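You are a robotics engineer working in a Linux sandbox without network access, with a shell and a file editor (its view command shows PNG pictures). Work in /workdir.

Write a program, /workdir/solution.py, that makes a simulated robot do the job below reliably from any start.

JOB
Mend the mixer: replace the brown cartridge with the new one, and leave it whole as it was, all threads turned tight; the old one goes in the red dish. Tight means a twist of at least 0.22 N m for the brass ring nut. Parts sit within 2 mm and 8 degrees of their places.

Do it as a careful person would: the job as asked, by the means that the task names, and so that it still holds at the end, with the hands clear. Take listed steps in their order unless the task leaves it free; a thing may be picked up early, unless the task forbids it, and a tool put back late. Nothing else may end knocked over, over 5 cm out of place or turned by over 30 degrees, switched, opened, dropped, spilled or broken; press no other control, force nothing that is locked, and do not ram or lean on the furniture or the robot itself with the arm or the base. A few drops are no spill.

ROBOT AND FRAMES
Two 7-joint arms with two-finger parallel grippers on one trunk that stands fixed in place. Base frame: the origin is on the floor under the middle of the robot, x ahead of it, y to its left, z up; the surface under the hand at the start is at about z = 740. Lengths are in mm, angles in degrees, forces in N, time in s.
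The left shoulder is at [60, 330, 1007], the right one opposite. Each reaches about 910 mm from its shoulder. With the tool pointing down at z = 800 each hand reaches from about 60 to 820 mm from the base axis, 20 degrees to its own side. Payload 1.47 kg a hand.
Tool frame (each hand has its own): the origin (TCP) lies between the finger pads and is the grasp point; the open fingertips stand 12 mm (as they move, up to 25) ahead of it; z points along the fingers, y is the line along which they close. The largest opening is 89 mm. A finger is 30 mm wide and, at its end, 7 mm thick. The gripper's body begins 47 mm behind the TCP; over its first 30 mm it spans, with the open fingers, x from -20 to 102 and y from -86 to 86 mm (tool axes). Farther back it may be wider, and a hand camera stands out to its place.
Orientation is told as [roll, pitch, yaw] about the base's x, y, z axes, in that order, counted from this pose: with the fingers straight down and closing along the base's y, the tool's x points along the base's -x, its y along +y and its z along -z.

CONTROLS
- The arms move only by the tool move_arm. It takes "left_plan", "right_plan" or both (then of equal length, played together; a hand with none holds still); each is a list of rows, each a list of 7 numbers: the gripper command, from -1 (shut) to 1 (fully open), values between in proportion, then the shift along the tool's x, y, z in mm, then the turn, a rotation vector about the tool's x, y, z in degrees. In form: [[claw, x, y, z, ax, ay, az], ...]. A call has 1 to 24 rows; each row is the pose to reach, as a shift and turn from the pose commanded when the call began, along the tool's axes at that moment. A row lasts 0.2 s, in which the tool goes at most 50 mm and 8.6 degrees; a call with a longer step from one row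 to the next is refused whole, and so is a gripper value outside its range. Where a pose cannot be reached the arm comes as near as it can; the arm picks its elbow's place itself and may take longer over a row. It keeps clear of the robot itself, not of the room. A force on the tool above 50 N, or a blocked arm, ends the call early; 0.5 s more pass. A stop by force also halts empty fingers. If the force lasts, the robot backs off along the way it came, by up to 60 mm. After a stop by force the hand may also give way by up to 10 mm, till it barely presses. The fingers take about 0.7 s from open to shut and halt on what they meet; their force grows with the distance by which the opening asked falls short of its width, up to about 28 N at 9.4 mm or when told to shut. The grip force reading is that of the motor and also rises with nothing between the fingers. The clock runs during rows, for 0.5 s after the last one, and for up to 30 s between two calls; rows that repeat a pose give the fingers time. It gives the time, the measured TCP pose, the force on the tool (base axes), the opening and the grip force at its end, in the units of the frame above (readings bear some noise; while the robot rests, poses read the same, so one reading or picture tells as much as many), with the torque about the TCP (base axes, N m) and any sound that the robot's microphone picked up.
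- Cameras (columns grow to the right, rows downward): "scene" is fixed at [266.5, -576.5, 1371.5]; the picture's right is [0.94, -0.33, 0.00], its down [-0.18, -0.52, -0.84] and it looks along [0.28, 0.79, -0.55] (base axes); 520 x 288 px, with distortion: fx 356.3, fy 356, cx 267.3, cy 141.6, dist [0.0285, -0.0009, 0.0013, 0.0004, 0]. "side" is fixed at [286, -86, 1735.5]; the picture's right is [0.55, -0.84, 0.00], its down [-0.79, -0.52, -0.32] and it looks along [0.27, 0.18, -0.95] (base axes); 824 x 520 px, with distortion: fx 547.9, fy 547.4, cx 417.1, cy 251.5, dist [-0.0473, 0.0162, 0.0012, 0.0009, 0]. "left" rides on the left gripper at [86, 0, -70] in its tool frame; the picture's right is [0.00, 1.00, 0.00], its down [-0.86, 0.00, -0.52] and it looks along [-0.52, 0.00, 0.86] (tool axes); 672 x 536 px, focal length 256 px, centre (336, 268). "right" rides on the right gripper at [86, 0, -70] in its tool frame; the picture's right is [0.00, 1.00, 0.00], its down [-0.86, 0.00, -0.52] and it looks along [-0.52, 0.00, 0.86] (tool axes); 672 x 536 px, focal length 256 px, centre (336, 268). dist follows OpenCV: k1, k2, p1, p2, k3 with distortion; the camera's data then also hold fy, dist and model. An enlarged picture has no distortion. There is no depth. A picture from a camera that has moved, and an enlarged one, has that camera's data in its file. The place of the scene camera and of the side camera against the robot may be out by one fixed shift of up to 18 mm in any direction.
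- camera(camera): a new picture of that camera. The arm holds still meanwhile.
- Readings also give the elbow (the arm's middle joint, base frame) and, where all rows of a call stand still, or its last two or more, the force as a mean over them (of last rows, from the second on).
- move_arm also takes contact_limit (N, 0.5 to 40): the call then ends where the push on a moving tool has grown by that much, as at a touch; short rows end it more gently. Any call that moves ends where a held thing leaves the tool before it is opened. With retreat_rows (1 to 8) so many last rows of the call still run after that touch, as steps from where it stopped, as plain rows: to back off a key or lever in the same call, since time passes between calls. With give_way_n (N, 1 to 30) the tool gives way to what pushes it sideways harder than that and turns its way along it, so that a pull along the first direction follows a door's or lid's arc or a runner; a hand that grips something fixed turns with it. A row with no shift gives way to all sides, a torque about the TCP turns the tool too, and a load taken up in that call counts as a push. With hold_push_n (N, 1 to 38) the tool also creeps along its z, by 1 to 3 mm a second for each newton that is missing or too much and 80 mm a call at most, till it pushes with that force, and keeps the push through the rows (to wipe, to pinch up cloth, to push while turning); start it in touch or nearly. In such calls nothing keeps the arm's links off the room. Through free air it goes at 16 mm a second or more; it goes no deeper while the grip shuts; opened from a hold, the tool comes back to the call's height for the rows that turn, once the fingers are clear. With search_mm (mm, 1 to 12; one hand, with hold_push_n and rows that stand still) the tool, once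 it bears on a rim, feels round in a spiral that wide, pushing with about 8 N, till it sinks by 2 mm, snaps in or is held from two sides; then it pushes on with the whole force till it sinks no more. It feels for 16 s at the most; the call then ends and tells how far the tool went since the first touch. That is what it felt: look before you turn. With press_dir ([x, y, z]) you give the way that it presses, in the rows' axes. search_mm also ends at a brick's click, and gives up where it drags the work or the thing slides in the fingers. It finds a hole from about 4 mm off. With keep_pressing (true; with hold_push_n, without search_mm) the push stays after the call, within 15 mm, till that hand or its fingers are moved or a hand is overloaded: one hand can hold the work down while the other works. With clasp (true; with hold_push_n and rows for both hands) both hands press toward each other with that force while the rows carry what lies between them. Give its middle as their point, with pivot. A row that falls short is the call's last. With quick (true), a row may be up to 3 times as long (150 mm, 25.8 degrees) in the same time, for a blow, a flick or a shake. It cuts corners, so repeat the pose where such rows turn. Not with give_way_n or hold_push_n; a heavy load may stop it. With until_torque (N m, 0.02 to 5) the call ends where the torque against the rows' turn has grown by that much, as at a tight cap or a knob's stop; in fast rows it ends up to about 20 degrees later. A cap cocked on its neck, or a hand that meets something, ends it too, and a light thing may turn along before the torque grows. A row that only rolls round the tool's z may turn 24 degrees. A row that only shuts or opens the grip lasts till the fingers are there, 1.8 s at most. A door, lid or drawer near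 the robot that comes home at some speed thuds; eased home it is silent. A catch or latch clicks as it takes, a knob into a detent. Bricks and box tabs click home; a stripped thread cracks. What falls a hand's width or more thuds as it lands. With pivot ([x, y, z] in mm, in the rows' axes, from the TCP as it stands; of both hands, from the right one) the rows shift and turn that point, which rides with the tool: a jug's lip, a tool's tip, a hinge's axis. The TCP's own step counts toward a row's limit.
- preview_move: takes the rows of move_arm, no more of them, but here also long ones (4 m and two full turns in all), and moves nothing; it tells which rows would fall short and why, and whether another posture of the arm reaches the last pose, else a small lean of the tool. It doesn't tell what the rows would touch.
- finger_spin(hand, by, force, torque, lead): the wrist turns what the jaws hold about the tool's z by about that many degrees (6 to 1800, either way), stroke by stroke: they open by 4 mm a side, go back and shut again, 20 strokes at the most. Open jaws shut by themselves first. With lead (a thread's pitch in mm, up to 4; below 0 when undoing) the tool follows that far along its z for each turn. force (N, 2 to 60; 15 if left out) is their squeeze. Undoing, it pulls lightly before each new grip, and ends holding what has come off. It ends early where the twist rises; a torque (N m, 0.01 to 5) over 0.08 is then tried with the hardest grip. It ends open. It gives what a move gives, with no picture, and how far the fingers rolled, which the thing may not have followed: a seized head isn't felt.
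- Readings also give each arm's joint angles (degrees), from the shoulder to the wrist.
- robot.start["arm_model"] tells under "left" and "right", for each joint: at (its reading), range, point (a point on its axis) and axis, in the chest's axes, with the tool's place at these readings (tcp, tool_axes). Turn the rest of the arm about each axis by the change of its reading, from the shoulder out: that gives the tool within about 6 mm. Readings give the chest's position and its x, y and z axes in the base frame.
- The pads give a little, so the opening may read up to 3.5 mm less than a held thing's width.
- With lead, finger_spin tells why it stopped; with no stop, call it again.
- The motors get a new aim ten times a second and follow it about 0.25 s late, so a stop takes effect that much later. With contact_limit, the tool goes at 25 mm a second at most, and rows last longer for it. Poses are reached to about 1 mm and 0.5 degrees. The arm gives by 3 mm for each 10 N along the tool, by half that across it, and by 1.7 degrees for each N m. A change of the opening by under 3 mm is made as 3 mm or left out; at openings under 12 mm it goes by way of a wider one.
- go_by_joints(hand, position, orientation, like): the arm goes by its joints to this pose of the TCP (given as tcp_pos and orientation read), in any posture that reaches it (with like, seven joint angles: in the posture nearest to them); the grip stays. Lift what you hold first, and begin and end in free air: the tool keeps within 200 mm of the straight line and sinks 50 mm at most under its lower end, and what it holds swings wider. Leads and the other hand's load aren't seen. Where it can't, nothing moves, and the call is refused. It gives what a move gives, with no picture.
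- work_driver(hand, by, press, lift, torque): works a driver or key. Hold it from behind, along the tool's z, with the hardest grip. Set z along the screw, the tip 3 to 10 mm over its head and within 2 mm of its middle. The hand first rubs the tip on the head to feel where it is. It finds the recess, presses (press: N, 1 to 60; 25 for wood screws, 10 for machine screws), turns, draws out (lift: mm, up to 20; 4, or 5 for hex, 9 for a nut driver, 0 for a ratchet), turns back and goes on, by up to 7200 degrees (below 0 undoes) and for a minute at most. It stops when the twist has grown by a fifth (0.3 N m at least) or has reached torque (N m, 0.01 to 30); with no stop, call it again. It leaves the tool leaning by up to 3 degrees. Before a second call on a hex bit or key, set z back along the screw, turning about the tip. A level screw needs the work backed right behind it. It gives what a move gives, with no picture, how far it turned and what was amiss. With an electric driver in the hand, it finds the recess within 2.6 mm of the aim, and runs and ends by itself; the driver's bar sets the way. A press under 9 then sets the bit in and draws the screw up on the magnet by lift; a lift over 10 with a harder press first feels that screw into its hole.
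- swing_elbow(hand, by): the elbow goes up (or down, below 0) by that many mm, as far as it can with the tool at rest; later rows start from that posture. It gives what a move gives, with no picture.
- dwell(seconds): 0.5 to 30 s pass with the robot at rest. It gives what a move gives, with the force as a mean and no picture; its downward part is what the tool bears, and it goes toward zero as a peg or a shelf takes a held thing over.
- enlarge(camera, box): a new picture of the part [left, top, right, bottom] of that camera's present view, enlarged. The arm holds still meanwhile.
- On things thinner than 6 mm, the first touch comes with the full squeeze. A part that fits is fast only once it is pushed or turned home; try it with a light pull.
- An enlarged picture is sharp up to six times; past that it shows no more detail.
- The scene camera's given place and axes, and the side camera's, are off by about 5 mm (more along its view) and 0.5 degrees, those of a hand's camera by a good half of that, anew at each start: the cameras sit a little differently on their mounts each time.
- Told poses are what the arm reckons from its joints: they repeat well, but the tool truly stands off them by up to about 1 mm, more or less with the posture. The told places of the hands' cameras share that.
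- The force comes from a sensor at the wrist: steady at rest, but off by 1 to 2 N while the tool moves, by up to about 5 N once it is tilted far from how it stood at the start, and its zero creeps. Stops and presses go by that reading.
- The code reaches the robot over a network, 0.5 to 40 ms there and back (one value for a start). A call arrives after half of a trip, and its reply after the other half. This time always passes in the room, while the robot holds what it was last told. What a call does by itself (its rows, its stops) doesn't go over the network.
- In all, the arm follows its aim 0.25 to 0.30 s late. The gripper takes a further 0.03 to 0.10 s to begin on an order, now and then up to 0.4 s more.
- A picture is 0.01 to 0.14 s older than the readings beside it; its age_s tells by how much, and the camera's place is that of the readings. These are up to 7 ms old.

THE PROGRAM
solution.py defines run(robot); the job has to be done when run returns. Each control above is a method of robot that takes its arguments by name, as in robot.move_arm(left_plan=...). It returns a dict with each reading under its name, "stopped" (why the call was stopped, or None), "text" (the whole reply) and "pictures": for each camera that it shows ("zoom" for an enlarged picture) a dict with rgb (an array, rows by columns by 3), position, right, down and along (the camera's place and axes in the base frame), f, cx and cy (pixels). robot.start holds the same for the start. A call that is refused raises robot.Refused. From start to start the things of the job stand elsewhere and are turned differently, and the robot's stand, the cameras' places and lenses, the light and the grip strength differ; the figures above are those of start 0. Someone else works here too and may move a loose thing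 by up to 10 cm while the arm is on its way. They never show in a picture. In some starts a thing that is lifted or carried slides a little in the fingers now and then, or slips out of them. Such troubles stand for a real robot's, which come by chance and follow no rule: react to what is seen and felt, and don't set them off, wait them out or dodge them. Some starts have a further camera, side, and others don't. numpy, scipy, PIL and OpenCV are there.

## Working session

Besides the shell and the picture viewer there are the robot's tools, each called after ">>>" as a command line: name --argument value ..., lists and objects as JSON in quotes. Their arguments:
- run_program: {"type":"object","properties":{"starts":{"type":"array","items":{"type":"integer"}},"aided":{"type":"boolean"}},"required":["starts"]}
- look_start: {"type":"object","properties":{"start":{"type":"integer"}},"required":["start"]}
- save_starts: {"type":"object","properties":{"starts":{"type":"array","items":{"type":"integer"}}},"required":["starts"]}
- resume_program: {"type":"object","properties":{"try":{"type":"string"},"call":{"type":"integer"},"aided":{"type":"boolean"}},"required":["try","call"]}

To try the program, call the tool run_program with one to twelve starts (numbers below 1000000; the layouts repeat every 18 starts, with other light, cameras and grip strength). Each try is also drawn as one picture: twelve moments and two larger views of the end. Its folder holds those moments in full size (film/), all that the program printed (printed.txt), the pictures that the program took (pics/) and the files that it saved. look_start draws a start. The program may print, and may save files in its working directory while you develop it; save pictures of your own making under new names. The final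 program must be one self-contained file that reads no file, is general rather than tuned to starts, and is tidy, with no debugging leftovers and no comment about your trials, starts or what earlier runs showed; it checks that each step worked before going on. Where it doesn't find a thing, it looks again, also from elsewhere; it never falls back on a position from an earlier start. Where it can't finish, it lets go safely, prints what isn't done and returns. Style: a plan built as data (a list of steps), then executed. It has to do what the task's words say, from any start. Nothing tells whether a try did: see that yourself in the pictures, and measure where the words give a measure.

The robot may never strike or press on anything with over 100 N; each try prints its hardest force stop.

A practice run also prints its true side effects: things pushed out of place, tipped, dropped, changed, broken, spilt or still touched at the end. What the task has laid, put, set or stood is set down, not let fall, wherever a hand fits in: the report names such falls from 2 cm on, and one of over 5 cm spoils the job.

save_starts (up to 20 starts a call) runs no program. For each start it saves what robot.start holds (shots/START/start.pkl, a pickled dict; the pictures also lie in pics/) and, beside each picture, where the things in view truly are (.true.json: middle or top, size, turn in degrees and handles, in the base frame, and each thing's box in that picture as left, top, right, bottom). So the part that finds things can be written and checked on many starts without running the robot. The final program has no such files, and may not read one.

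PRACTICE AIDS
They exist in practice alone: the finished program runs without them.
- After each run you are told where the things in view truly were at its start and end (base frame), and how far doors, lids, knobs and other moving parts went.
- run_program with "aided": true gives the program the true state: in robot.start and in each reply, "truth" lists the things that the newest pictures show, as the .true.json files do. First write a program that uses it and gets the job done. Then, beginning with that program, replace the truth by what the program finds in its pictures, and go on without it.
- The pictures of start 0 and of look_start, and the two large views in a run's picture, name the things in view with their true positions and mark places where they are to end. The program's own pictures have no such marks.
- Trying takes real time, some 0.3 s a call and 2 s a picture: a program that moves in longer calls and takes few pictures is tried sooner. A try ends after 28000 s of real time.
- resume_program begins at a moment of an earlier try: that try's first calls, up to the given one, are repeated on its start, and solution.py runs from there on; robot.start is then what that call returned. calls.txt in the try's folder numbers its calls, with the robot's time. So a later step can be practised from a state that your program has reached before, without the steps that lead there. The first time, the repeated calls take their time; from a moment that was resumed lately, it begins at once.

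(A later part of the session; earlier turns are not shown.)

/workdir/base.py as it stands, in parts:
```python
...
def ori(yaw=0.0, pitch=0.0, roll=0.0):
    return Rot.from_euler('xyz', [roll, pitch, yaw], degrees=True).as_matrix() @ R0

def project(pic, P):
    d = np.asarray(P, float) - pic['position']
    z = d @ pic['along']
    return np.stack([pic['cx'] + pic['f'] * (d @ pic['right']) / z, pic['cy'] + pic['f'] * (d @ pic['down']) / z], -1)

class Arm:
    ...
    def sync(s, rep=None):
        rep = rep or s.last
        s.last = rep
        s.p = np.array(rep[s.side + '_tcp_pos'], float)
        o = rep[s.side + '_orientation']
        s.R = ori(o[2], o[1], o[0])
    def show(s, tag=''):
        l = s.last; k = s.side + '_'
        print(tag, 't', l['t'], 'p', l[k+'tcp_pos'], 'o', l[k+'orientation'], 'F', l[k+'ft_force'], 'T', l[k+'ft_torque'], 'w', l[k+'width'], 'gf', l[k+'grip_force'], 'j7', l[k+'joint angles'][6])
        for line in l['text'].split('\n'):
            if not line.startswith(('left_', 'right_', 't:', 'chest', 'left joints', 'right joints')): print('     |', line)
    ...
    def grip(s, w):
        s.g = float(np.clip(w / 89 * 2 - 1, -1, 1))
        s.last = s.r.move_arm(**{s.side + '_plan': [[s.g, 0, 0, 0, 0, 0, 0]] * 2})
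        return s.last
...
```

View /workdir/v/a.png

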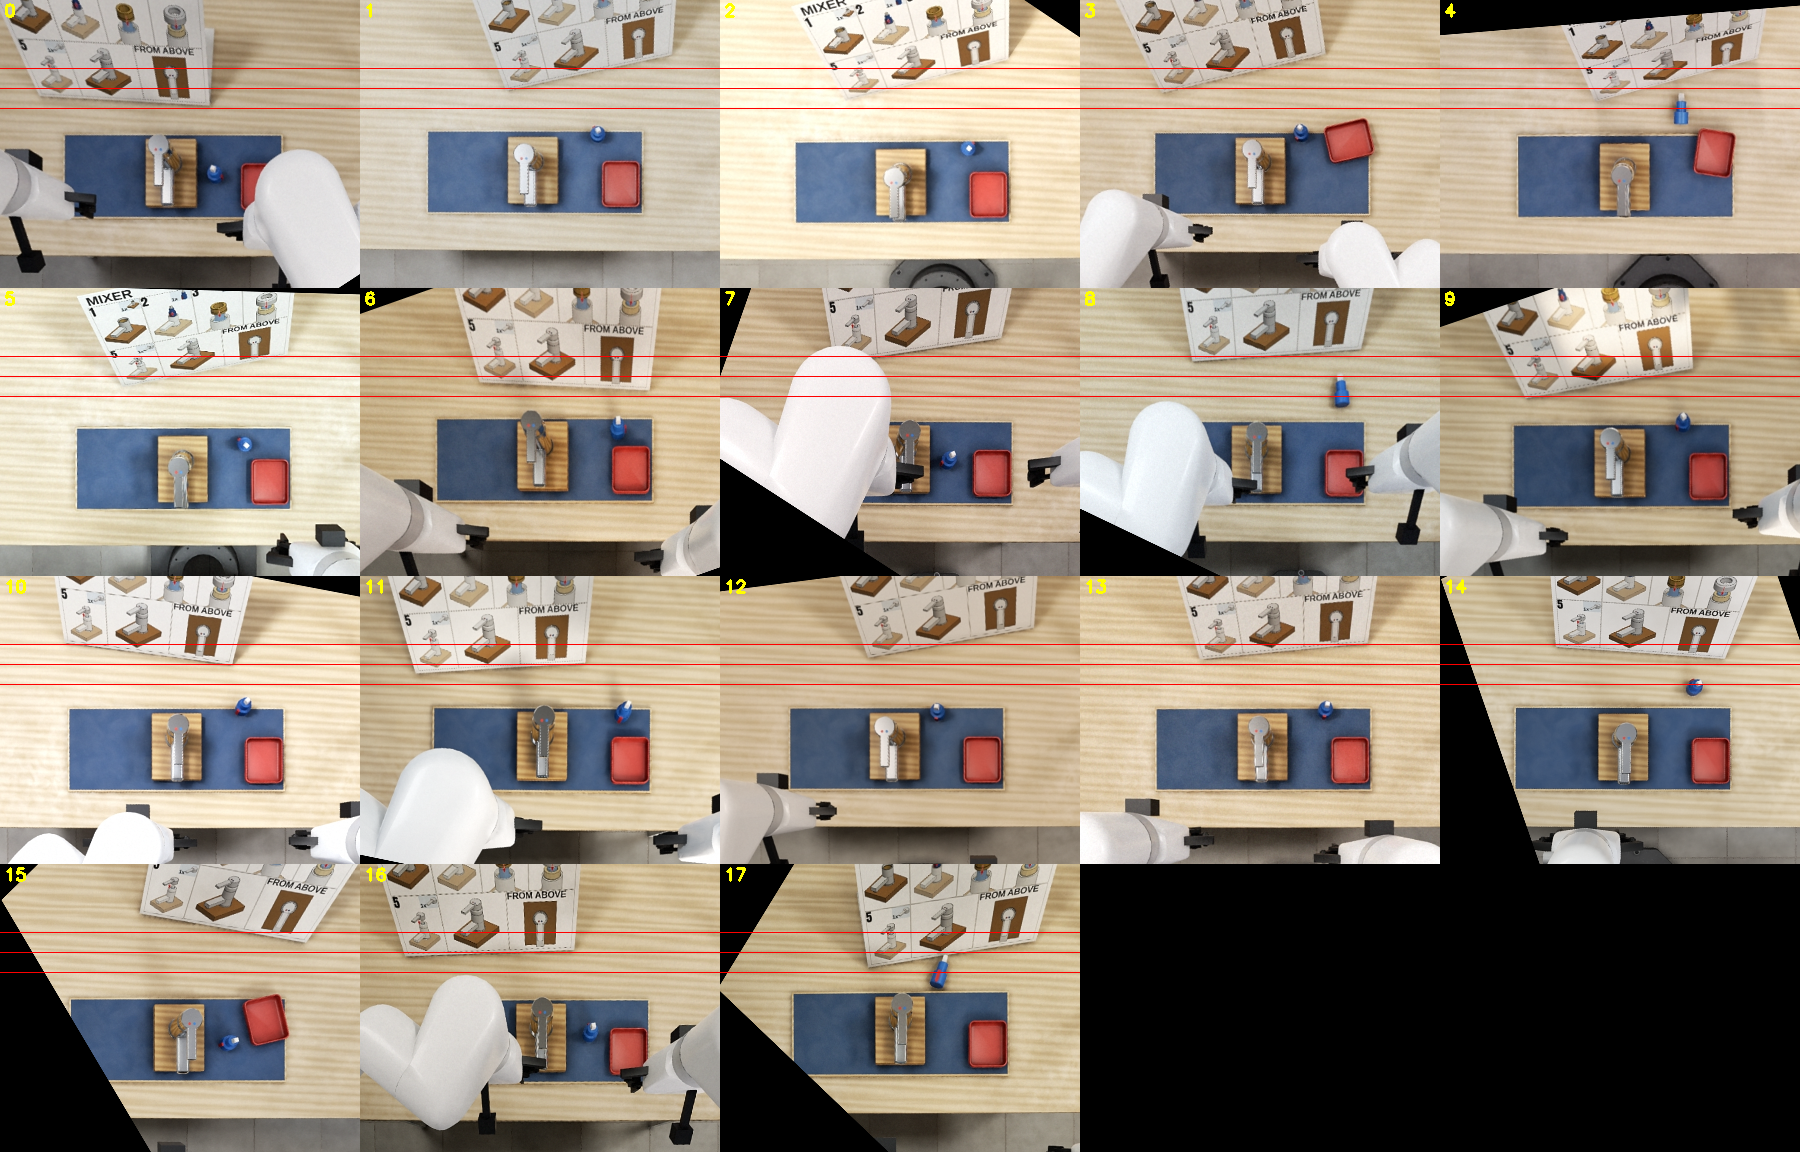

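View /workdir/v/b.png

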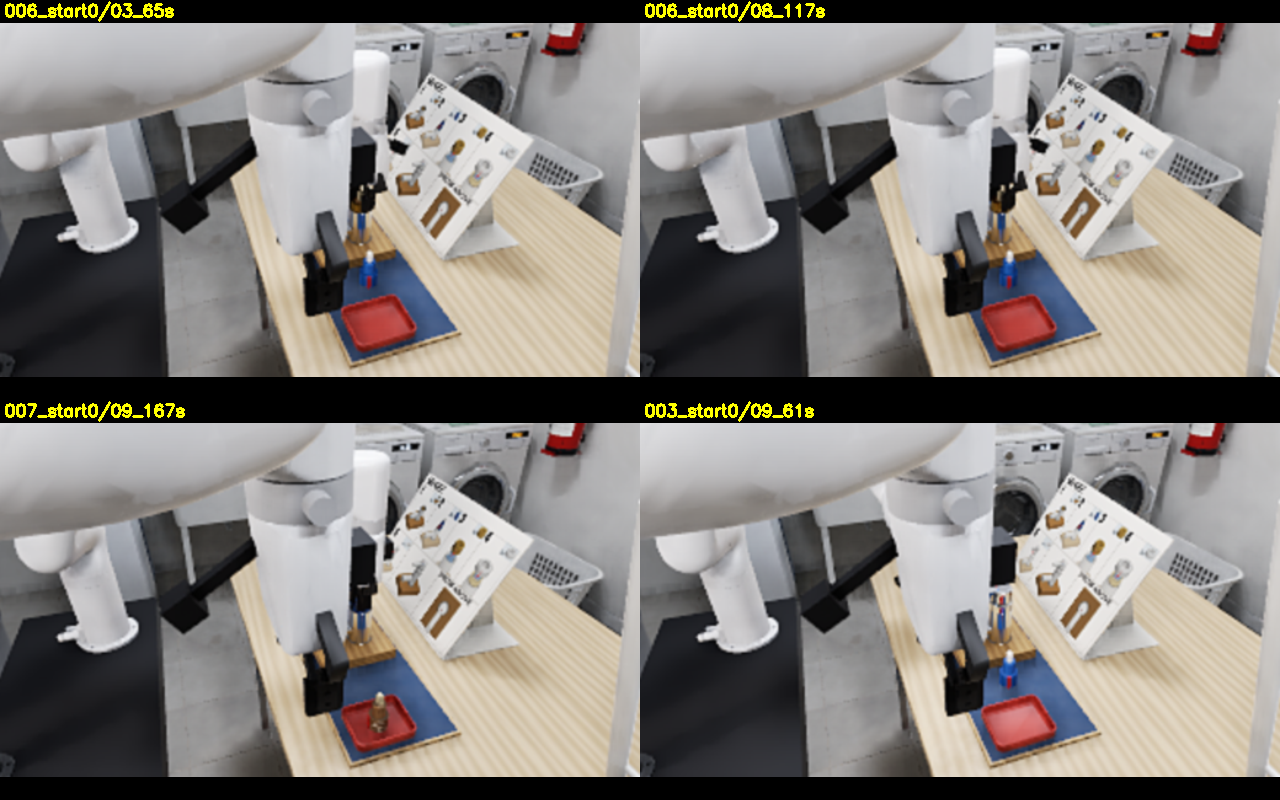

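```bash
cd /workdir; cat > devlog.py <<'E'

import pickle as _pickle
class _Spy:
    def __init__(s, robot):
        s._r = robot; s.start = robot.start; s.Refused = robot.Refused; s.log = [('start', {}, s._strip(robot.start))]
    def _strip(s, rep):
        o = dict(rep)
        o['pictures'] = {c: {k: v for k, v in p.items() if k != 'rgb'} for c, p in rep.get('pictures', {}).items()}
        return o
    def __getattr__(s, name):
        fn = getattr(s._r, name)
        def call(**kw):
            rep = fn(**kw)
            s.log.append((name, kw, s._strip(rep)))
            return rep
        return call
_run = run
def run(robot):
    spy = _Spy(robot)
    try:
        _run(spy)
    finally:
        _pickle.dump(spy.log, open('log.pkl', 'wb'))
E
cat base.py > solution.py; cat >> solution.py <<'E'

def run(robot):
    L = Arm(robot, 'left'); R = Arm(robot, 'right')
    T = {}
    def upd(rep):
        for t in rep.get('truth', []):
            if 'centre' in t: T[t['name']] = t
        return rep
    upd(robot.start)
    def look(P, half, tag):
        pic = upd(robot.camera(camera='left'))['pictures']['left']
        u, v = project(pic, P)
        u = np.clip(u, half, 672-half); v = np.clip(v, half*.8, 536-half*.8)
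        upd(robot.enlarge(camera='left', box=[int(u - half), int(v - half*0.8), int(u + half), int(v + half*0.8)]))
        robot.log[-1][1]['tag'] = tag
    def axis(name):
        t = T[name]; c = np.array(t['centre'][:2])
        if 'lever' in name: c = c + 31.2 * np.array([-math.sin(math.radians(t['yaw'])), math.cos(math.radians(t['yaw']))])
        return c
    def go(p, yaw=None, **kw):
        L.go(p, None if yaw is None else ori(yaw), **kw)
        if not L.last['stopped'] and np.linalg.norm(np.array(L.last['left_tcp_pos']) - p) > 2 and not kw.get('soft'):
            print('resync'); L.sync(); L.go(p, None if yaw is None else ori(yaw), **kw)
        if 'heard' in L.last['text'] or (L.last['stopped'] and 'contact_limit' not in kw): L.show('ev')
    def rel(name, tag):
        t = T[name]; p = np.array(L.last['left_tcp_pos'])
        print(tag, name, 't', L.last['t'], 'rel', np.round(axis(name) - p[:2], 1), round(t['centre'][2] - p[2], 1), 'yaw', t['yaw'], 'tilt', t['tilt'], 'w', L.last['left_width'])
    X, Y = axis('chrome dome cover')
    R.go([330, -330, 1100])
    go([X-90, Y, 1020], 0); look([X, Y, 904], 70, 'survey')
    r = robot.preview_move(left_plan=[[1, -100, 0, 0, 0, 0, 0], [1, -400, 0, 0, 0, 0, 0]]); print({k: v for k, v in r.items() if k not in ('truth',) and not k.startswith(('left_', 'right_'))})
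    go([X, Y, 940], 0); look([X, Y, 904], 75, 'cal')
    for a in (90, 180, 270):
        go([X, Y, 940], a, astep=22); look([X, Y, 904], 75, 'cal')
    go([X, Y, 940], 180, astep=22)
    go([X-60, Y+40, 980], 180); look([X, Y, 904], 56, 'cal')
    go([X-60, Y+40, 980], 90, astep=22); look([X, Y, 904], 56, 'cal')
    go([X, Y, 940], 0)
    parts = [('chrome mixer lever', 906, 65, (35, 220), 30, 878), ('chrome dome cover', 887, 65, (-75, 125), 30, 857),
             ('brass ring nut', 884.5, 55, (35, 125), 30, 853.5), ('brown cartridge', 885, 45, (-170, 50), 30, 819)]
    for name, zg, w, (dx, dy), yaw, zb in parts:
        go([X, Y, 940], 0); look([X, Y, zg-10], 75, 'tap ' + name); L.grip(w)
        X, Y = axis('mixer tap body') + [24, 0] if 'mixer tap body' in T else (X, Y)
        go([X, Y, zg], 0); L.grip(0)
        if 'nut' in name:
            z = zg; L.grip(52); go([X, Y, z], 30, astep=22); L.grip(0)
            for k in range(6):
                L.go([X, Y, z+.56], ori(165), astep=20); z += 1.125; L.go([X, Y, z], ori(300), astep=20)
                L.go([X, Y, z+3]); 
                if L.last['left_tcp_pos'][2] > z + 1.6: break
                L.go([X, Y, z]); L.grip(52); L.go([X, Y, z], ori(165), astep=22); L.go([X, Y, z], ori(30), astep=22); L.grip(0)
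            go([X, Y, 940]); go([X, Y, 940], 165, astep=22); go([X, Y, 940], 0, astep=22); zg = z
        else:
            L.go([X, Y, zg+12], step=4); go([X, Y, 940])
        look([X, Y, 925], 100, 'held ' + name); rel(name, 'lifted')
        go([X+dx, Y+dy, 940], yaw)
        zs = (749 if dx > -130 else 740) + zg - zb
        go([X+dx, Y+dy, zs+14]); look([X+dx, Y+dy, zs], 100, 'held ' + name); rel(name, 'carried')
        go([X+dx, Y+dy, zs-5], step=3, contact_limit=2.5); L.grip(w); L.sync(); go([X+dx, Y+dy, 940], yaw)
    go([X, Y, 940], 0); look([X, Y, 857], 75, 'bore')
    for name, zg, w, (dx, dy), yaw, zb in parts[::-1]:
        go([X+dx, Y+dy, 940], yaw); look([X+dx, Y+dy, 770], 120, 'far ' + name); rel(name, 'far')
        if T[name]['tilt'] > 10: print('tilted', T[name]); break
        x, y = axis(name); zs = T[name]['foot_top_z'][0] + zg - zb + (4 if 'nut' in name else 0)
        go([x, y, 940], yaw); L.grip(w); go([x, y, zs+50]); look([x, y, zs-10], 75, 'near ' + name); rel(name, 'near')
        x, y = axis(name); go([x, y, zs+50]); go([x, y, zs], step=5, contact_limit=6); L.grip(0)
        look([x, y, zs-10], 100, 'held ' + name); rel(name, 'gripped')
        go([x, y, 940], yaw); go([X, Y, 940], 0); look([X, Y, 925], 100, 'held ' + name); rel(name, 'over')
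        if L.last['left_width'] < 5: break
        go([X, Y, zg+2], step=5, contact_limit=6); L.show('in')
        if 'nut' in name:
            z = L.last['left_tcp_pos'][2]
            for k in range(4):
                L.grip(52); L.go([X, Y, z], ori(150), astep=22); L.go([X, Y, z], ori(300), astep=22); L.grip(0)
                L.go([X, Y, z-.56], ori(165), astep=20); z -= 1.125; L.go([X, Y, z], ori(30), astep=20)
            L.show('nut')
        L.grip(w); L.sync(); go([X, Y, 940])
    L.grip(89); go([X, Y, 940], 0); look([X, Y, 904], 75, 'end')
E
cat devlog.py >> solution.py
```

```text
(no output)
```

>>> run_program --starts '[1,4,5,8,9,12,13,17]' --aided true

```text
start 1: the program ran to its end; ended at 272 s after 244 calls; force stops 0; side effects: none; picture: runs/010_start1/film.png
truly, at the start (base frame, mm): new cartridge middle [746.0, -116.0, 787.0], turned 120.0 degrees; chrome dome cover middle [677.0, 40.0, 867.0], turned -90.0 degrees; chrome mixer lever middle [646.0, 40.0, 891.0], turned -90.0 degrees; red dish top [625.0, -172.0, 753.0], turned -90.0 degrees; red dish middle [625.0, -172.0, 760.0], turned -90.0 degrees
truly, at the end (base frame, mm): new cartridge middle [746.0, -115.0, 787.0], turned 120.0 degrees; chrome dome cover middle [677.0, 40.0, 868.0], turned -90.0 degrees; chrome mixer lever middle [646.0, 40.0, 892.0], turned -89.0 degrees; red dish top [625.0, -172.0, 753.0], turned -90.0 degrees; mixer tap body middle [653.0, 40.0, 803.0], turned -90.0 degrees; blue work board middle [655.0, 40.0, 744.0], turned -90.0 degrees; red dish middle [625.0, -172.0, 760.0], turned -90.0 degrees; mixer tap leaflet middle [996.0, -74.0, 873.0], turned -78.0 degrees
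-20.5 yaw -60.0 tilt 0 w 47.2
lifted brass ring nut t 123.5 rel [-0.3  0.1] -29.6 yaw -120.0 tilt 0 w 38.0
carried brass ring nut t 126.5 rel [-0.1 -1.2] -29.2 yaw -90.0 tilt 0 w 38.0
lifted brown cartridge t 140.3 rel [-0.5  0.7] -28.4 yaw -90.0 tilt 0 w 23.9
carried brown cartridge t 144.9 rel [-0.5 -0.3] -28.4 yaw -60.0 tilt 0 w 23.9
resync
far brown cartridge t 153.8 rel [-0.2 -2.2] -162.0 yaw -60.0 tilt 0 w 44.8
near brown cartridge t 156.8 rel [ 0.  -0.6] -79.0 yaw -60.0 tilt 0 w 44.8
gripped brown cartridge t 161.4 rel [ 0.  -0.2] -29.2 yaw -60.0 tilt 0 w 23.9
over brown cartridge t 164.6 rel [0.6 0.4] -29.1 yaw -84.0 tilt 0 w 23.9
in t 166.9 p [676.8, 40.1, 913.2] o [0.0, -0.1, -0.2] F [-1.4, -0.2, -0.1] T [0.01, -0.01, 0.01] w 23.9 gf 27.8 j7 -164.0
     | stopped in row 8 (left hand): the force on the tool changed by as much as was asked; the commanded pose now lies on the row's line, as far along as the tool got
far brass ring nut t 171.1 rel [1.4 0.1] -179.4 yaw -90.0 tilt 0 w 44.8
near brass ring nut t 175.2 rel [ 0.7 -1.1] -73.4 yaw -90.0 tilt 0 w 54.7
gripped brass ring nut t 180.4 rel [ 0.8 -0.2] -23.7 yaw -90.0 tilt 0 w 38.0
over brass ring nut t 184.8 rel [0.2 0. ] -22.7 yaw -120.0 tilt 0 w 38.0
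in t 187.9 p [677.1, 39.5, 888.3] o [0.2, 0.0, 0.4] F [-0.5, 0.1, 0.6] T [0.0, -0.04, -0.02] w 38.0 gf 28.1 j7 -163.7
     | stopped in row 11 (left hand): the force on the tool changed by as much as was asked; the commanded pose now lies on the row's line, as far along as the tool got
nut t 229.8 p [676.7, 40.0, 883.3] o [-0.1, -0.1, 29.7] F [-1.6, 0.2, -0.1] T [0.06, -0.08, 0.06] w 38.3 gf 28.4 j7 -136.3
far chrome dome cover t 233.6 rel [1.2 0.7] -180.6 yaw -60.0 tilt 0 w 54.7
near chrome dome cover t 237.0 rel [ 0.6 -0.9] -70.0 yaw -60.0 tilt 0 w 64.8
gripped chrome dome cover t 242.0 rel [0.8 0.4] -20.0 yaw -60.0 tilt 1 w 47.2
over chrome dome cover t 245.2 rel [0.6 0.3] -20.0 yaw -90.0 tilt 0 w 47.2
in t 248.0 p [676.6, 40.2, 889.1] o [-0.1, 0.1, -0.1] F [-0.4, 0.1, 0.1] T [-0.01, -0.04, 0.01] w 47.2 gf 27.9 j7 -164.8
far chrome mixer lever t 252.1 rel [ 0.7 -0.8] -178.0 yaw -60.0 tilt 0 w 64.4
near chrome mixer lever t 255.1 rel [ 0.6 -0.6] -65.1 yaw -60.0 tilt 0 w 64.8
gripped chrome mixer lever t 260.6 rel [1.1 0.3] -15.1 yaw -60.0 tilt 0 w 44.8
over chrome mixer lever t 265.1 rel [1.2 0. ] -15.2 yaw -89.0 tilt 0 w 44.8
in t 267.1 p [676.6, 40.3, 907.6] o [0.0, 0.1, 0.2] F [-2.3, -1.9, -1.0] T [-0.07, -0.09, 0.0] w 44.8 gf 28.1 j7 -163.6

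start 4: the program ran to its end; ended at 264 s after 245 calls; force stops 0; side effects: none; picture: runs/010_start4/film.png
truly, at the start (base frame, mm): new cartridge middle [822.0, 1.0, 757.0], turned 89.0 degrees; chrome dome cover middle [677.0, 140.0, 867.0], turned -90.0 degrees; chrome mixer lever middle [646.0, 140.0, 891.0], turned -90.0 degrees; red dish top [714.0, -78.0, 753.0], turned 81.0 degrees
truly, at the end (base frame, mm): new cartridge middle [822.0, 1.0, 757.0], turned 89.0 degrees; chrome dome cover middle [679.0, 146.0, 868.0], turned -94.0 degrees; chrome mixer lever middle [648.0, 144.0, 892.0], turned -88.0 degrees; red dish top [714.0, -78.0, 753.0], turned 81.0 degrees; mixer tap body middle [655.0, 144.0, 803.0], turned -87.0 degrees; blue work board middle [655.0, 140.0, 744.0], turned -90.0 degrees; red dish middle [714.0, -78.0, 760.0], turned 81.0 degrees; mixer tap leaflet middle [988.0, 36.0, 873.0], turned -75.0 degrees
t 0 w 47.3
lifted brass ring nut t 119.0 rel [1.6 1.9] -24.2 yaw -119.0 tilt 0 w 38.4
carried brass ring nut t 121.8 rel [0.5 2.8] -24.6 yaw -89.0 tilt 0 w 38.4
lifted brown cartridge t 133.6 rel [-1.3  1.7] -27.8 yaw -86.0 tilt 0 w 24.1
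carried brown cartridge t 138.0 rel [-0.5  0.6] -27.7 yaw -56.0 tilt 0 w 24.1
far brown cartridge t 146.0 rel [ 0.7 -0.6] -161.9 yaw -56.0 tilt 0 w 44.8
near brown cartridge t 149.0 rel [ 0.7 -0.1] -77.6 yaw -56.0 tilt 0 w 44.8
gripped brown cartridge t 154.0 rel [-0.7  0.7] -28.2 yaw -56.0 tilt 0 w 24.1
over brown cartridge t 157.1 rel [-0.9  1.8] -28.3 yaw -86.0 tilt 0 w 24.1
in t 160.0 p [678.8, 142.9, 887.3] o [-0.3, -0.1, 0.1] F [0.3, -0.8, -0.4] T [-0.09, 0.08, 0.0] w 24.1 gf 27.8 j7 -134.5
far brass ring nut t 163.4 rel [-0.2  0.5] -180.3 yaw -89.0 tilt 0 w 44.8
near brass ring nut t 166.6 rel [-0.3  0. ] -74.7 yaw -89.0 tilt 0 w 54.9
gripped brass ring nut t 171.2 rel [-0.9  1.2] -24.6 yaw -90.0 tilt 0 w 38.4
over brass ring nut t 174.1 rel [-1.1  1.2] -23.9 yaw -120.0 tilt 0 w 38.4
in t 177.3 p [679.3, 142.1, 889.3] o [0.0, 0.0, -0.2] F [0.1, 0.3, 0.1] T [-0.06, -0.03, 0.0] w 38.4 gf 28.5 j7 -135.1
     | stopped in row 11 (left hand): the force on the tool changed by as much as was asked; the commanded pose now lies on the row's line, as far along as the tool got
nut t 219.8 p [678.4, 143.3, 885.1] o [-0.2, 0.0, 30.0] F [0.2, -1.7, 2.3] T [0.05, 0.0, 0.04] w 38.4 gf 27.6 j7 -104.4
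resync
far chrome dome cover t 224.1 rel [-3.5 -4.4] -180.6 yaw -60.0 tilt 0 w 54.9
near chrome dome cover t 227.4 rel [ 0.1 -1.1] -69.0 yaw -60.0 tilt 0 w 64.7
gripped chrome dome cover t 232.2 rel [-1.4  0.8] -19.6 yaw -60.0 tilt 1 w 47.3
resync
over chrome dome cover t 235.9 rel [-0.5  1.6] -18.8 yaw -90.0 tilt 1 w 47.3
in t 238.7 p [678.7, 140.8, 901.5] o [-0.5, -0.1, 0.0] F [0.3, -0.2, 0.3] T [0.04, -0.02, -0.01] w 47.3 gf 27.7 j7 -134.6
     | stopped in row 11 (left hand): the force on the tool changed by as much as was asked; the commanded pose now lies on the row's line, as far along as the tool got
far chrome mixer lever t 244.0 rel [-2.1 -0.6] -178.2 yaw -60.0 tilt 0 w 64.4
near chrome mixer lever t 247.9 rel [ 0.4 -0.5] -64.4 yaw -60.0 tilt 0 w 64.4
gripped chrome mixer lever t 252.7 rel [-0.8  1.7] -14.8 yaw -59.0 tilt 0 w 44.8
over chrome mixer lever t 257.0 rel [-0.4  2.1] -14.4 yaw -89.0 tilt 0 w 44.8
in t 259.1 p [679.0, 144.2, 907.4] o [0.1, 0.2, 0.0] F [3.1, -1.6, -2.1] T [-0.06, -0.09, 0.01] w 44.8 gf 27.9 j7 -135.5

start 5: the program ran to its end; ended at 241 s after 237 calls; force stops 0; side effects: none; picture: runs/010_start5/film.png
truly, at the start (base frame, mm): new cartridge middle [568.0, -109.0, 787.0], turned 139.0 degrees; chrome dome cover middle [527.0, 40.0, 867.0], turned -90.0 degrees; chrome mixer lever middle [496.0, 40.0, 891.0], turned -90.0 degrees; red dish top [475.0, -172.0, 753.0], turned -90.0 degrees; red dish middle [475.0, -172.0, 760.0], turned -90.0 degrees; mixer tap body middle [503.0, 40.0, 803.0], turned -90.0 degrees; blue work board middle [505.0, 40.0, 744.0], turned -90.0 degrees
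truly, at the end (base frame, mm): new cartridge middle [568.0, -109.0, 787.0], turned 139.0 degrees; chrome dome cover middle [527.0, 40.0, 868.0], turned -90.0 degrees; chrome mixer lever middle [496.0, 40.0, 892.0], turned -90.0 degrees; red dish top [475.0, -172.0, 753.0], turned -90.0 degrees; mixer tap body middle [503.0, 40.0, 803.0], turned -90.0 degrees; blue work board middle [505.0, 40.0, 744.0], turned -90.0 degrees; red dish middle [475.0, -172.0, 760.0], turned -90.0 degrees; mixer tap leaflet middle [844.0, 4.0, 873.0], turned -79.0 degrees; yellow duster middle [520.0, -707.0, 979.0], its own corners [[513.0, -607.0, 892.0], [506.0, -801.0, 898.0], [537.0, -796.0, 898.0], [522.0, -607.0, 905.0]], 8% lying open
[-0.8  0.3] -19.9 yaw -60.0 tilt 0 w 47.3
resync
lifted brass ring nut t 101.9 rel [0.  0.2] -29.0 yaw -30.0 tilt 0 w 38.0
carried brass ring nut t 105.0 rel [-0.6 -0.6] -29.0 yaw 0.0 tilt 0 w 38.0
lifted brown cartridge t 116.2 rel [-0.7 -0.3] -28.6 yaw -83.0 tilt 0 w 23.5
carried brown cartridge t 119.1 rel [-1.2 -0.4] -29.5 yaw -51.0 tilt 0 w 23.5
far brown cartridge t 126.8 rel [-1.   0.3] -161.9 yaw -51.0 tilt 0 w 44.7
near brown cartridge t 129.7 rel [-0.3  0.1] -77.9 yaw -51.0 tilt 0 w 44.7
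gripped brown cartridge t 134.6 rel [0.  0.4] -27.8 yaw -51.0 tilt 0 w 23.5
over brown cartridge t 137.7 rel [ 0.  -0.2] -27.8 yaw -81.0 tilt 0 w 23.5
in t 139.9 p [526.9, 40.0, 911.9] o [-0.2, 0.1, 0.1] F [0.1, 0.3, 0.1] T [0.01, 0.13, 0.01] w 23.5 gf 28.3 j7 -160.5
     | stopped in row 8 (left hand): the force on the tool changed by as much as was asked; the commanded pose now lies on the row's line, as far along as the tool got
far brass ring nut t 143.5 rel [-1.1  0.3] -180.9 yaw 0.0 tilt 0 w 44.7
near brass ring nut t 146.6 rel [-0.9 -0.4] -74.7 yaw 0.0 tilt 0 w 54.8
gripped brass ring nut t 151.5 rel [-0.4  0. ] -24.3 yaw 0.0 tilt 0 w 38.0
over brass ring nut t 155.0 rel [-0.7 -0.3] -23.8 yaw -30.0 tilt 0 w 38.0
in t 158.2 p [527.6, 40.0, 888.7] o [0.2, 0.1, -0.2] F [0.4, 0.3, 0.4] T [-0.13, 0.1, -0.02] w 38.0 gf 27.8 j7 -161.3
     | stopped in row 11 (left hand): the force on the tool changed by as much as was asked; the commanded pose now lies on the row's line, as far along as the tool got
nut t 199.7 p [527.3, 40.1, 884.9] o [-0.1, -0.1, 30.3] F [0.8, 0.1, 0.2] T [0.01, 0.07, 0.05] w 38.3 gf 27.5 j7 -133.2
far chrome dome cover t 203.3 rel [ 1.6 -1.1] -180.3 yaw -60.0 tilt 0 w 54.8
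near chrome dome cover t 206.5 rel [0.7 0.3] -70.1 yaw -60.0 tilt 0 w 64.7
gripped chrome dome cover t 211.8 rel [-0.4  0.1] -19.9 yaw -60.0 tilt 0 w 47.3
over chrome dome cover t 215.5 rel [-0.9 -0.2] -20.3 yaw -90.0 tilt 0 w 47.3
in t 218.3 p [526.8, 40.4, 889.6] o [-0.2, 0.2, 0.1] F [1.9, -0.7, -1.2] T [0.0, -0.04, -0.01] w 47.3 gf 28.3 j7 -164.5
far chrome mixer lever t 223.0 rel [-0.3  1. ] -179.3 yaw -60.0 tilt 0 w 64.4
resync
near chrome mixer lever t 226.6 rel [0.5 0.5] -65.0 yaw -60.0 tilt 0 w 64.4
gripped chrome mixer lever t 231.5 rel [0.  0.3] -15.2 yaw -60.0 tilt 0 w 44.7
over chrome mixer lever t 234.9 rel [0.8 0.1] -16.9 yaw -90.0 tilt 4 w 44.7
in t 236.9 p [526.2, 39.7, 908.7] o [0.0, -0.3, 0.0] F [-1.7, 1.1, 2.3] T [0.0, 0.08, 0.0] w 44.7 gf 27.5 j7 -163.0

start 8: the program ran to its end; ended at 177 s after 176 calls; force stops 0; side effects: none; picture: runs/010_start8/film.png
truly, at the start (base frame, mm): new cartridge middle [681.0, -17.0, 757.0], turned 95.0 degrees; chrome dome cover middle [527.0, 190.0, 867.0], turned -90.0 degrees; chrome mixer lever middle [496.0, 190.0, 891.0], turned -90.0 degrees; red dish top [475.0, -22.0, 753.0], turned -90.0 degrees; red dish middle [475.0, -22.0, 760.0], turned -90.0 degrees; mixer tap body middle [503.0, 190.0, 803.0], turned -90.0 degrees; blue work board middle [505.0, 190.0, 744.0], turned -90.0 degrees
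truly, at the end (base frame, mm): new cartridge middle [681.0, -17.0, 757.0], turned 95.0 degrees; brass ring nut middle [503.0, 320.0, 760.0], turned -77.0 degrees; chrome dome cover middle [452.0, 316.0, 759.0], turned -60.0 degrees; chrome mixer lever middle [536.0, 394.0, 762.0], turned -60.0 degrees; brown cartridge middle [527.0, 190.0, 857.0], turned -89.0 degrees; red dish top [475.0, -22.0, 753.0], turned -90.0 degrees; mixer tap body middle [504.0, 190.0, 803.0], turned -90.0 degrees; blue work board middle [505.0, 190.0, 744.0], turned -90.0 degrees; red dish middle [475.0, -22.0, 760.0], turned -90.0 degrees; yellow duster middle [520.0, -557.0, 979.0], its own corners [[513.0, -456.0, 892.0], [507.0, -650.0, 898.0], [538.0, -646.0, 898.0], [522.0, -457.0, 905.0]], 8% lying open; mixer tap leaflet middle [868.0, 148.0, 873.0], turned -86.0 degrees
{'stopped': None, 'text': 'left hand would fall short: row 2 (row 2: the arm is stretched; short by 121.0 mm and 0.0 degrees; no clear posture reaches the last pose from here)', 'left hand would fall short': 'row 2 (row 2: the arm is stretched; short by 121.0 mm and 0.0 degrees; no clear posture reaches the last pose from here)', 'pictures': {}}
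lifted chrome mixer lever t 25.1 rel [ 0.1 -0.5] -15.0 yaw -90.0 tilt 0 w 44.9
carried chrome mixer lever t 28.6 rel [0.6 0.9] -15.3 yaw -60.0 tilt 0 w 44.9
lifted chrome dome cover t 41.2 rel [ 0.2 -0.2] -20.6 yaw -90.0 tilt 0 w 47.3
carried chrome dome cover t 44.1 rel [-0.2  0.1] -20.0 yaw -60.0 tilt 0 w 47.3
lifted brass ring nut t 118.0 rel [ 0.1 -0.5] -24.2 yaw -120.0 tilt 0 w 38.1
carried brass ring nut t 120.9 rel [0.2 1. ] -24.3 yaw -90.0 tilt 0 w 38.1
lifted brown cartridge t 133.2 rel [-0.8 -0.1] -27.7 yaw -91.0 tilt 1 w 24.0
carried brown cartridge t 137.3 rel [-0.9 -0.2] -27.7 yaw -61.0 tilt 0 w 24.0
far brown cartridge t 145.5 rel [-0.7 -1. ] -161.3 yaw -61.0 tilt 0 w 44.9
near brown cartridge t 148.5 rel [-0.3  0. ] -78.1 yaw -61.0 tilt 0 w 44.9
gripped brown cartridge t 153.5 rel [ 0.1 -0.2] -28.0 yaw -61.0 tilt 0 w 24.0
over brown cartridge t 157.4 rel [ 0.5 -0.7] -27.8 yaw -91.0 tilt 0 w 24.0
in t 159.6 p [526.9, 190.5, 910.8] o [-0.1, 0.1, 0.0] F [-0.4, 0.1, -0.3] T [0.02, 0.02, 0.0] w 24.0 gf 26.1 j7 -138.2
     | stopped in row 8 (left hand): the force on the tool changed by as much as was asked; the commanded pose now lies on the row's line, as far along as the tool got
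far brass ring nut t 163.3 rel [-1.8  1.9] -180.0 yaw -90.0 tilt 0 w 44.9
near brass ring nut t 166.5 rel [-3.   0.6] -73.6 yaw -89.0 tilt 0 w 54.8
gripped brass ring nut t 171.3 rel [-56.6   4.8] -24.0 yaw -77.0 tilt 0 w 0.0
over brass ring nut t 174.4 rel [-24.9 130.3] -180.0 yaw -77.0 tilt 0 w 0.0

start 9: the program ran to its end; ended at 157 s after 156 calls; force stops 0; side effects: none; picture: runs/010_start9/film.png
truly, at the start (base frame, mm): new cartridge middle [702.0, -61.0, 787.0], turned -143.0 degrees; chrome dome cover middle [627.0, 90.0, 867.0], turned -90.0 degrees; chrome mixer lever middle [596.0, 90.0, 891.0], turned -90.0 degrees; red dish top [575.0, -122.0, 753.0], turned -90.0 degrees; mixer tap body middle [603.0, 90.0, 803.0], turned -90.0 degrees; blue work board middle [605.0, 90.0, 744.0], turned -90.0 degrees; red dish middle [575.0, -122.0, 760.0], turned -90.0 degrees
truly, at the end (base frame, mm): new cartridge middle [702.0, -61.0, 787.0], turned -143.0 degrees; brass ring nut middle [663.0, 216.0, 760.0], turned -90.0 degrees; chrome dome cover middle [552.0, 214.0, 759.0], turned -60.0 degrees; chrome mixer lever middle [636.0, 296.0, 762.0], turned -62.0 degrees; brown cartridge middle [453.0, 151.0, 778.0], turned -54.0 degrees; red dish top [575.0, -122.0, 753.0], turned -90.0 degrees; mixer tap body middle [604.0, 91.0, 803.0], turned -89.0 degrees; blue work board middle [605.0, 90.0, 744.0], turned -90.0 degrees; red dish middle [575.0, -122.0, 760.0], turned -90.0 degrees; mixer tap leaflet middle [904.0, 136.0, 873.0], turned -80.0 degrees
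{'stopped': None, 'text': 'left hand would fall short: row 2 (row 2: joint 1 at its end (1 is at the shoulder); short by 268.0 mm and 0.0 degrees; no clear posture reaches the last pose from here)', 'left hand would fall short': 'row 2 (row 2: joint 1 at its end (1 is at the shoulder); short by 268.0 mm and 0.0 degrees; no clear posture reaches the last pose from here)', 'pictures': {}}
lifted chrome mixer lever t 24.4 rel [ 0.4 -0.6] -14.0 yaw -90.0 tilt 0 w 44.9
carried chrome mixer lever t 27.6 rel [0.1 1.1] -18.2 yaw -62.0 tilt 5 w 44.9
lifted chrome dome cover t 41.7 rel [ 0.5 -0.1] -19.6 yaw -90.0 tilt 0 w 47.2
carried chrome dome cover t 44.8 rel [ 0.3 -0.2] -21.7 yaw -60.0 tilt 0 w 47.2
lifted brass ring nut t 116.4 rel [ 1.  -0.6] -24.8 yaw -120.0 tilt 0 w 38.3
ev t 119.6 p [661.7, 215.0, 799.5] o [-0.3, 0.0, 30.1] F [0.0, 0.9, -0.1] T [-0.14, 0.01, 0.0] w 0.0 gf 19.1 j7 -103.7
     | stopped in row 4 (left hand): the held thing left the tool; the commanded pose is now the measured one
carried brass ring nut t 119.6 rel [1.3 1. ] -39.5 yaw -90.0 tilt 0 w 0.0
lifted brown cartridge t 131.0 rel [-2.5  0.3] -27.5 yaw -88.0 tilt 0 w 24.1
carried brown cartridge t 134.6 rel [-1.9 -0.7] -27.7 yaw -58.0 tilt 0 w 24.1
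far brown cartridge t 142.5 rel [-0.6 -3.1] -161.7 yaw -58.0 tilt 0 w 44.9
near brown cartridge t 145.5 rel [ 0.7 -0.1] -77.9 yaw -58.0 tilt 0 w 44.9
gripped brown cartridge t 150.3 rel [-0.1 -0.9] -27.8 yaw -58.0 tilt 0 w 24.1
ev t 151.7 p [456.3, 139.6, 940.7] o [-0.4, 0.1, 29.9] F [0.3, 0.4, -0.2] T [-0.06, 0.04, 0.01] w 0.0 gf 21.7 j7 -80.8
     | stopped in row 4 (left hand): the held thing left the tool; the commanded pose is now the measured one
over brown cartridge t 154.1 rel [-174.5   58.9] -162.0 yaw -54.0 tilt 0 w 0.0

start 12: the program ran to its end; ended at 246 s after 235 calls; force stops 0; side effects: none; picture: runs/010_start12/film.png
truly, at the start (base frame, mm): new cartridge middle [690.0, -114.0, 787.0], turned -99.0 degrees; chrome dome cover middle [627.0, -10.0, 867.0], turned -90.0 degrees; chrome mixer lever middle [596.0, -10.0, 891.0], turned -90.0 degrees; red dish top [575.0, -222.0, 753.0], turned -90.0 degrees; mixer tap body middle [603.0, -10.0, 803.0], turned -90.0 degrees; blue work board middle [605.0, -10.0, 744.0], turned -90.0 degrees
truly, at the end (base frame, mm): new cartridge middle [690.0, -114.0, 787.0], turned -99.0 degrees; chrome dome cover middle [627.0, -10.0, 868.0], turned -90.0 degrees; chrome mixer lever middle [596.0, -10.0, 892.0], turned -90.0 degrees; red dish top [575.0, -222.0, 753.0], turned -90.0 degrees; mixer tap body middle [603.0, -10.0, 803.0], turned -90.0 degrees; blue work board middle [605.0, -10.0, 744.0], turned -90.0 degrees; red dish middle [575.0, -222.0, 760.0], turned -90.0 degrees; mixer tap leaflet middle [964.0, -129.0, 873.0], turned -80.0 degrees
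l [-1.   0.2] -20.3 yaw -60.0 tilt 0 w 47.2
lifted brass ring nut t 101.5 rel [-0.1  0.2] -24.5 yaw -30.0 tilt 0 w 38.1
carried brass ring nut t 104.4 rel [ 0.3 -0.1] -24.5 yaw 0.0 tilt 0 w 38.1
lifted brown cartridge t 115.7 rel [-1.3  0.1] -28.2 yaw -90.0 tilt 0 w 24.1
carried brown cartridge t 118.5 rel [-1.5 -1.2] -28.6 yaw -60.0 tilt 0 w 24.1
far brown cartridge t 126.4 rel [-1.2 -1.3] -162.0 yaw -60.0 tilt 0 w 44.8
near brown cartridge t 129.3 rel [-0.2 -0.7] -78.4 yaw -60.0 tilt 0 w 44.8
gripped brown cartridge t 134.0 rel [ 0.4 -0.3] -27.8 yaw -60.0 tilt 0 w 24.1
over brown cartridge t 137.1 rel [0.7 0.1] -28.2 yaw -90.0 tilt 0 w 24.1
in t 139.3 p [626.4, -9.2, 910.5] o [-0.4, 0.2, 0.3] F [-1.1, -0.9, -0.3] T [0.05, 0.12, 0.0] w 24.1 gf 28.5 j7 -151.1
     | stopped in row 8 (left hand): the force on the tool changed by as much as was asked; the commanded pose now lies on the row's line, as far along as the tool got
far brass ring nut t 144.3 rel [-0.7  2.1] -180.4 yaw 0.0 tilt 0 w 44.8
near brass ring nut t 148.2 rel [-1.2  0.1] -75.0 yaw 0.0 tilt 0 w 54.9
gripped brass ring nut t 153.7 rel [-0.7 -0.1] -23.9 yaw 0.0 tilt 0 w 38.5
over brass ring nut t 156.8 rel [-0.2 -0.3] -24.4 yaw -29.0 tilt 0 w 38.5
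in t 159.8 p [627.4, -10.4, 889.2] o [0.2, -0.2, -0.3] F [0.7, -0.4, 0.6] T [0.1, -0.03, 0.01] w 38.5 gf 28.1 j7 -151.1
     | stopped in row 11 (left hand): the force on the tool changed by as much as was asked; the commanded pose now lies on the row's line, as far along as the tool got
nut t 202.2 p [626.9, -10.1, 884.8] o [-0.1, -0.1, 30.3] F [0.0, -0.5, 0.1] T [0.01, 0.0, 0.1] w 38.5 gf 28.1 j7 -122.5
far chrome dome cover t 206.4 rel [-0.6 -0.6] -181.9 yaw -60.0 tilt 0 w 54.9
near chrome dome cover t 210.6 rel [ 0.7 -0.4] -69.8 yaw -60.0 tilt 0 w 64.8
gripped chrome dome cover t 215.4 rel [0.6 0.5] -20.4 yaw -60.0 tilt 0 w 47.2
over chrome dome cover t 218.4 rel [0.6 0.4] -20.7 yaw -90.0 tilt 0 w 47.2
in t 221.2 p [626.8, -9.8, 888.6] o [0.0, 0.1, 0.2] F [-0.6, -0.8, 0.9] T [0.07, -0.02, 0.0] w 47.2 gf 28.0 j7 -151.2
far chrome mixer lever t 225.8 rel [-1.2  0.2] -178.0 yaw -60.0 tilt 0 w 64.4
near chrome mixer lever t 229.6 rel [-0.3 -0.6] -64.6 yaw -60.0 tilt 0 w 64.4
gripped chrome mixer lever t 234.3 rel [-0.5 -0.5] -14.9 yaw -60.0 tilt 0 w 44.8
over chrome mixer lever t 237.9 rel [-0.9  0.1] -14.7 yaw -90.0 tilt 0 w 44.8
in t 239.9 p [627.6, -10.1, 907.4] o [0.2, 0.2, -0.3] F [0.3, -0.4, -1.1] T [0.1, -0.03, 0.01] w 44.8 gf 27.7 j7 -151.7

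start 13: the program ran to its end; ended at 251 s after 243 calls; force stops 0; side effects: none; picture: runs/010_start13/film.png
truly, at the start (base frame, mm): new cartridge middle [696.0, -62.0, 787.0], turned -100.0 degrees; chrome dome cover middle [627.0, 90.0, 867.0], turned -90.0 degrees; chrome mixer lever middle [596.0, 90.0, 891.0], turned -90.0 degrees; red dish top [575.0, -122.0, 753.0], turned -90.0 degrees; red dish middle [575.0, -122.0, 760.0], turned -90.0 degrees; mixer tap body middle [603.0, 90.0, 803.0], turned -90.0 degrees; blue work board middle [605.0, 90.0, 744.0], turned -90.0 degrees
truly, at the end (base frame, mm): new cartridge middle [696.0, -62.0, 787.0], turned -100.0 degrees; chrome dome cover middle [627.0, 91.0, 868.0], turned -90.0 degrees; chrome mixer lever middle [596.0, 90.0, 892.0], turned -89.0 degrees; red dish top [575.0, -122.0, 753.0], turned -90.0 degrees; mixer tap body middle [603.0, 91.0, 803.0], turned -89.0 degrees; blue work board middle [605.0, 90.0, 744.0], turned -90.0 degrees; red dish middle [575.0, -122.0, 760.0], turned -90.0 degrees; mixer tap leaflet middle [945.0, 48.0, 873.0], turned -85.0 degrees
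el [-0.2  0.5] -20.0 yaw -60.0 tilt 0 w 47.2
lifted brass ring nut t 115.0 rel [0.  1.1] -23.8 yaw -120.0 tilt 0 w 38.4
carried brass ring nut t 118.1 rel [0.2 0.6] -24.2 yaw -90.0 tilt 0 w 38.4
lifted brown cartridge t 129.7 rel [-1.  1.] -26.7 yaw -90.0 tilt 0 w 24.0
carried brown cartridge t 133.0 rel [-0.9 -0.3] -27.3 yaw -60.0 tilt 0 w 24.0
far brown cartridge t 140.7 rel [ 1.1 -0.4] -161.9 yaw -60.0 tilt 0 w 44.8
near brown cartridge t 143.5 rel [ 0.8 -0.4] -77.8 yaw -60.0 tilt 0 w 44.8
gripped brown cartridge t 148.1 rel [-0.2  0. ] -27.7 yaw -60.0 tilt 0 w 24.0
over brown cartridge t 151.1 rel [-0.3  0.9] -28.3 yaw -90.0 tilt 0 w 24.0
in t 153.8 p [626.4, 89.8, 887.5] o [-0.1, -0.1, -0.2] F [-0.4, -0.2, -0.3] T [-0.03, -0.06, 0.0] w 24.0 gf 27.5 j7 -124.5
far brass ring nut t 158.0 rel [0.  0.8] -180.1 yaw -90.0 tilt 0 w 44.8
near brass ring nut t 161.9 rel [ 0.7 -0.6] -74.0 yaw -90.0 tilt 0 w 54.8
gripped brass ring nut t 166.6 rel [-1.1  0.6] -23.4 yaw -90.0 tilt 1 w 38.4
over brass ring nut t 169.4 rel [-0.3  0.9] -23.7 yaw -120.0 tilt 1 w 38.4
in t 172.5 p [627.4, 89.4, 888.8] o [0.1, -0.1, 0.0] F [-0.2, -0.7, 0.9] T [-0.01, -0.08, 0.0] w 38.4 gf 27.6 j7 -124.3
     | stopped in row 11 (left hand): the force on the tool changed by as much as was asked; the commanded pose now lies on the row's line, as far along as the tool got
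nut t 212.7 p [626.4, 90.2, 883.9] o [-0.2, -0.1, 30.0] F [-0.7, -2.2, 0.3] T [0.2, 0.04, 0.09] w 38.4 gf 27.8 j7 -94.5
far chrome dome cover t 216.2 rel [0.8 1.7] -181.7 yaw -60.0 tilt 0 w 54.8
near chrome dome cover t 219.3 rel [1.2 0.4] -70.7 yaw -60.0 tilt 0 w 64.8
gripped chrome dome cover t 224.4 rel [0.3 1.3] -20.6 yaw -60.0 tilt 0 w 47.2
over chrome dome cover t 227.5 rel [0.8 0.8] -20.1 yaw -90.0 tilt 0 w 47.2
in t 230.2 p [626.7, 90.0, 888.8] o [0.2, 0.0, 0.2] F [-1.1, 1.0, 0.8] T [0.06, -0.05, 0.0] w 47.2 gf 27.6 j7 -124.1
far chrome mixer lever t 234.0 rel [0.4 1.9] -177.2 yaw -60.0 tilt 0 w 64.3
near chrome mixer lever t 236.8 rel [-0.2  0.7] -65.1 yaw -60.0 tilt 0 w 64.3
gripped chrome mixer lever t 241.5 rel [-0.3  0.6] -14.7 yaw -60.0 tilt 0 w 44.8
over chrome mixer lever t 244.9 rel [0.5 0.6] -14.6 yaw -90.0 tilt 0 w 44.8
in t 247.0 p [627.0, 90.1, 916.8] o [0.0, 0.2, -0.1] F [-0.9, -0.2, -1.0] T [0.08, -0.06, 0.0] w 44.8 gf 27.3 j7 -125.5
     | stopped in row 7 (left hand): the force on the tool changed by as much as was asked; the commanded pose now lies on the row's line, as far along as the tool got

start 17: the program ran to its end; ended at 160 s after 156 calls; force stops 0; side effects: none; picture: runs/010_start17/film.png
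truly, at the start (base frame, mm): new cartridge middle [806.0, 39.0, 758.0], turned -109.0 degrees; chrome dome cover middle [677.0, 140.0, 867.0], turned -90.0 degrees; chrome mixer lever middle [646.0, 140.0, 891.0], turned -90.0 degrees; red dish top [625.0, -72.0, 753.0], turned -90.0 degrees
truly, at the end (base frame, mm): new cartridge middle [806.0, 39.0, 758.0], turned -109.0 degrees; brass ring nut middle [507.0, 189.0, 751.0], turned -154.0 degrees; chrome dome cover middle [601.0, 264.0, 759.0], turned -60.0 degrees; chrome mixer lever middle [686.0, 344.0, 762.0], turned -60.0 degrees; brown cartridge middle [676.0, 141.0, 857.0], turned -88.0 degrees; red dish top [625.0, -72.0, 753.0], turned -90.0 degrees; mixer tap body middle [653.0, 140.0, 803.0], turned -90.0 degrees; blue work board middle [655.0, 140.0, 744.0], turned -90.0 degrees; red dish middle [625.0, -72.0, 760.0], turned -90.0 degrees; mixer tap leaflet middle [947.0, 25.0, 873.0], turned -81.0 degrees
{'stopped': None, 'text': 'left hand would fall short: row 2 (row 2: the arm is stretched; short by 284.0 mm and 0.0 degrees; no clear posture reaches the last pose from here)', 'left hand would fall short': 'row 2 (row 2: the arm is stretched; short by 284.0 mm and 0.0 degrees; no clear posture reaches the last pose from here)', 'pictures': {}}
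lifted chrome mixer lever t 26.1 rel [-0.2  0.2] -15.5 yaw -90.0 tilt 0 w 44.9
carried chrome mixer lever t 29.5 rel [-0.5 -0.3] -15.4 yaw -60.0 tilt 0 w 44.9
lifted chrome dome cover t 41.7 rel [-0.1  0.2] -19.8 yaw -90.0 tilt 0 w 47.3
carried chrome dome cover t 44.4 rel [ 0.  -0.1] -19.6 yaw -60.0 tilt 0 w 47.3
ev t 113.4 p [676.1, 140.0, 939.8] o [0.1, -0.1, -60.3] F [0.3, 0.1, 0.2] T [-0.01, 0.04, 0.01] w 0.0 gf 22.2 j7 112.0
     | stopped in row 2 (left hand): the held thing left the tool; the commanded pose is now the measured one
lifted brass ring nut t 117.5 rel [0.4 0.2] -75.9 yaw -178.0 tilt 0 w 0.0
carried brass ring nut t 120.3 rel [ -33.7 -125.1] 65.6 yaw -178.0 tilt 0 w 0.0
lifted brown cartridge t 132.8 rel [-0.5  0.1] -83.1 yaw -90.0 tilt 0 w 38.7
carried brown cartridge t 136.4 rel [169.  -50.5] 36.0 yaw -90.0 tilt 0 w 38.7
far brown cartridge t 146.2 rel [167.7 -49.6] -83.1 yaw -90.0 tilt 0 w 44.9
near brown cartridge t 151.0 rel [-0.8 -0.2] -77.9 yaw -90.0 tilt 0 w 44.9
gripped brown cartridge t 155.8 rel [-0.6 -0.1] -27.8 yaw -89.0 tilt 0 w 23.5
ev t 157.2 p [676.9, 140.9, 939.2] o [0.3, 0.1, 27.2] F [0.2, -0.2, 0.1] T [0.03, 0.03, 0.01] w 0.0 gf 22.1 j7 -148.1
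     | stopped in row 1 (left hand): the held thing left the tool; the commanded pose is now the measured one
over brown cartridge t 157.2 rel [-0.9  0.1] -82.2 yaw -88.0 tilt 0 w 0.0
```

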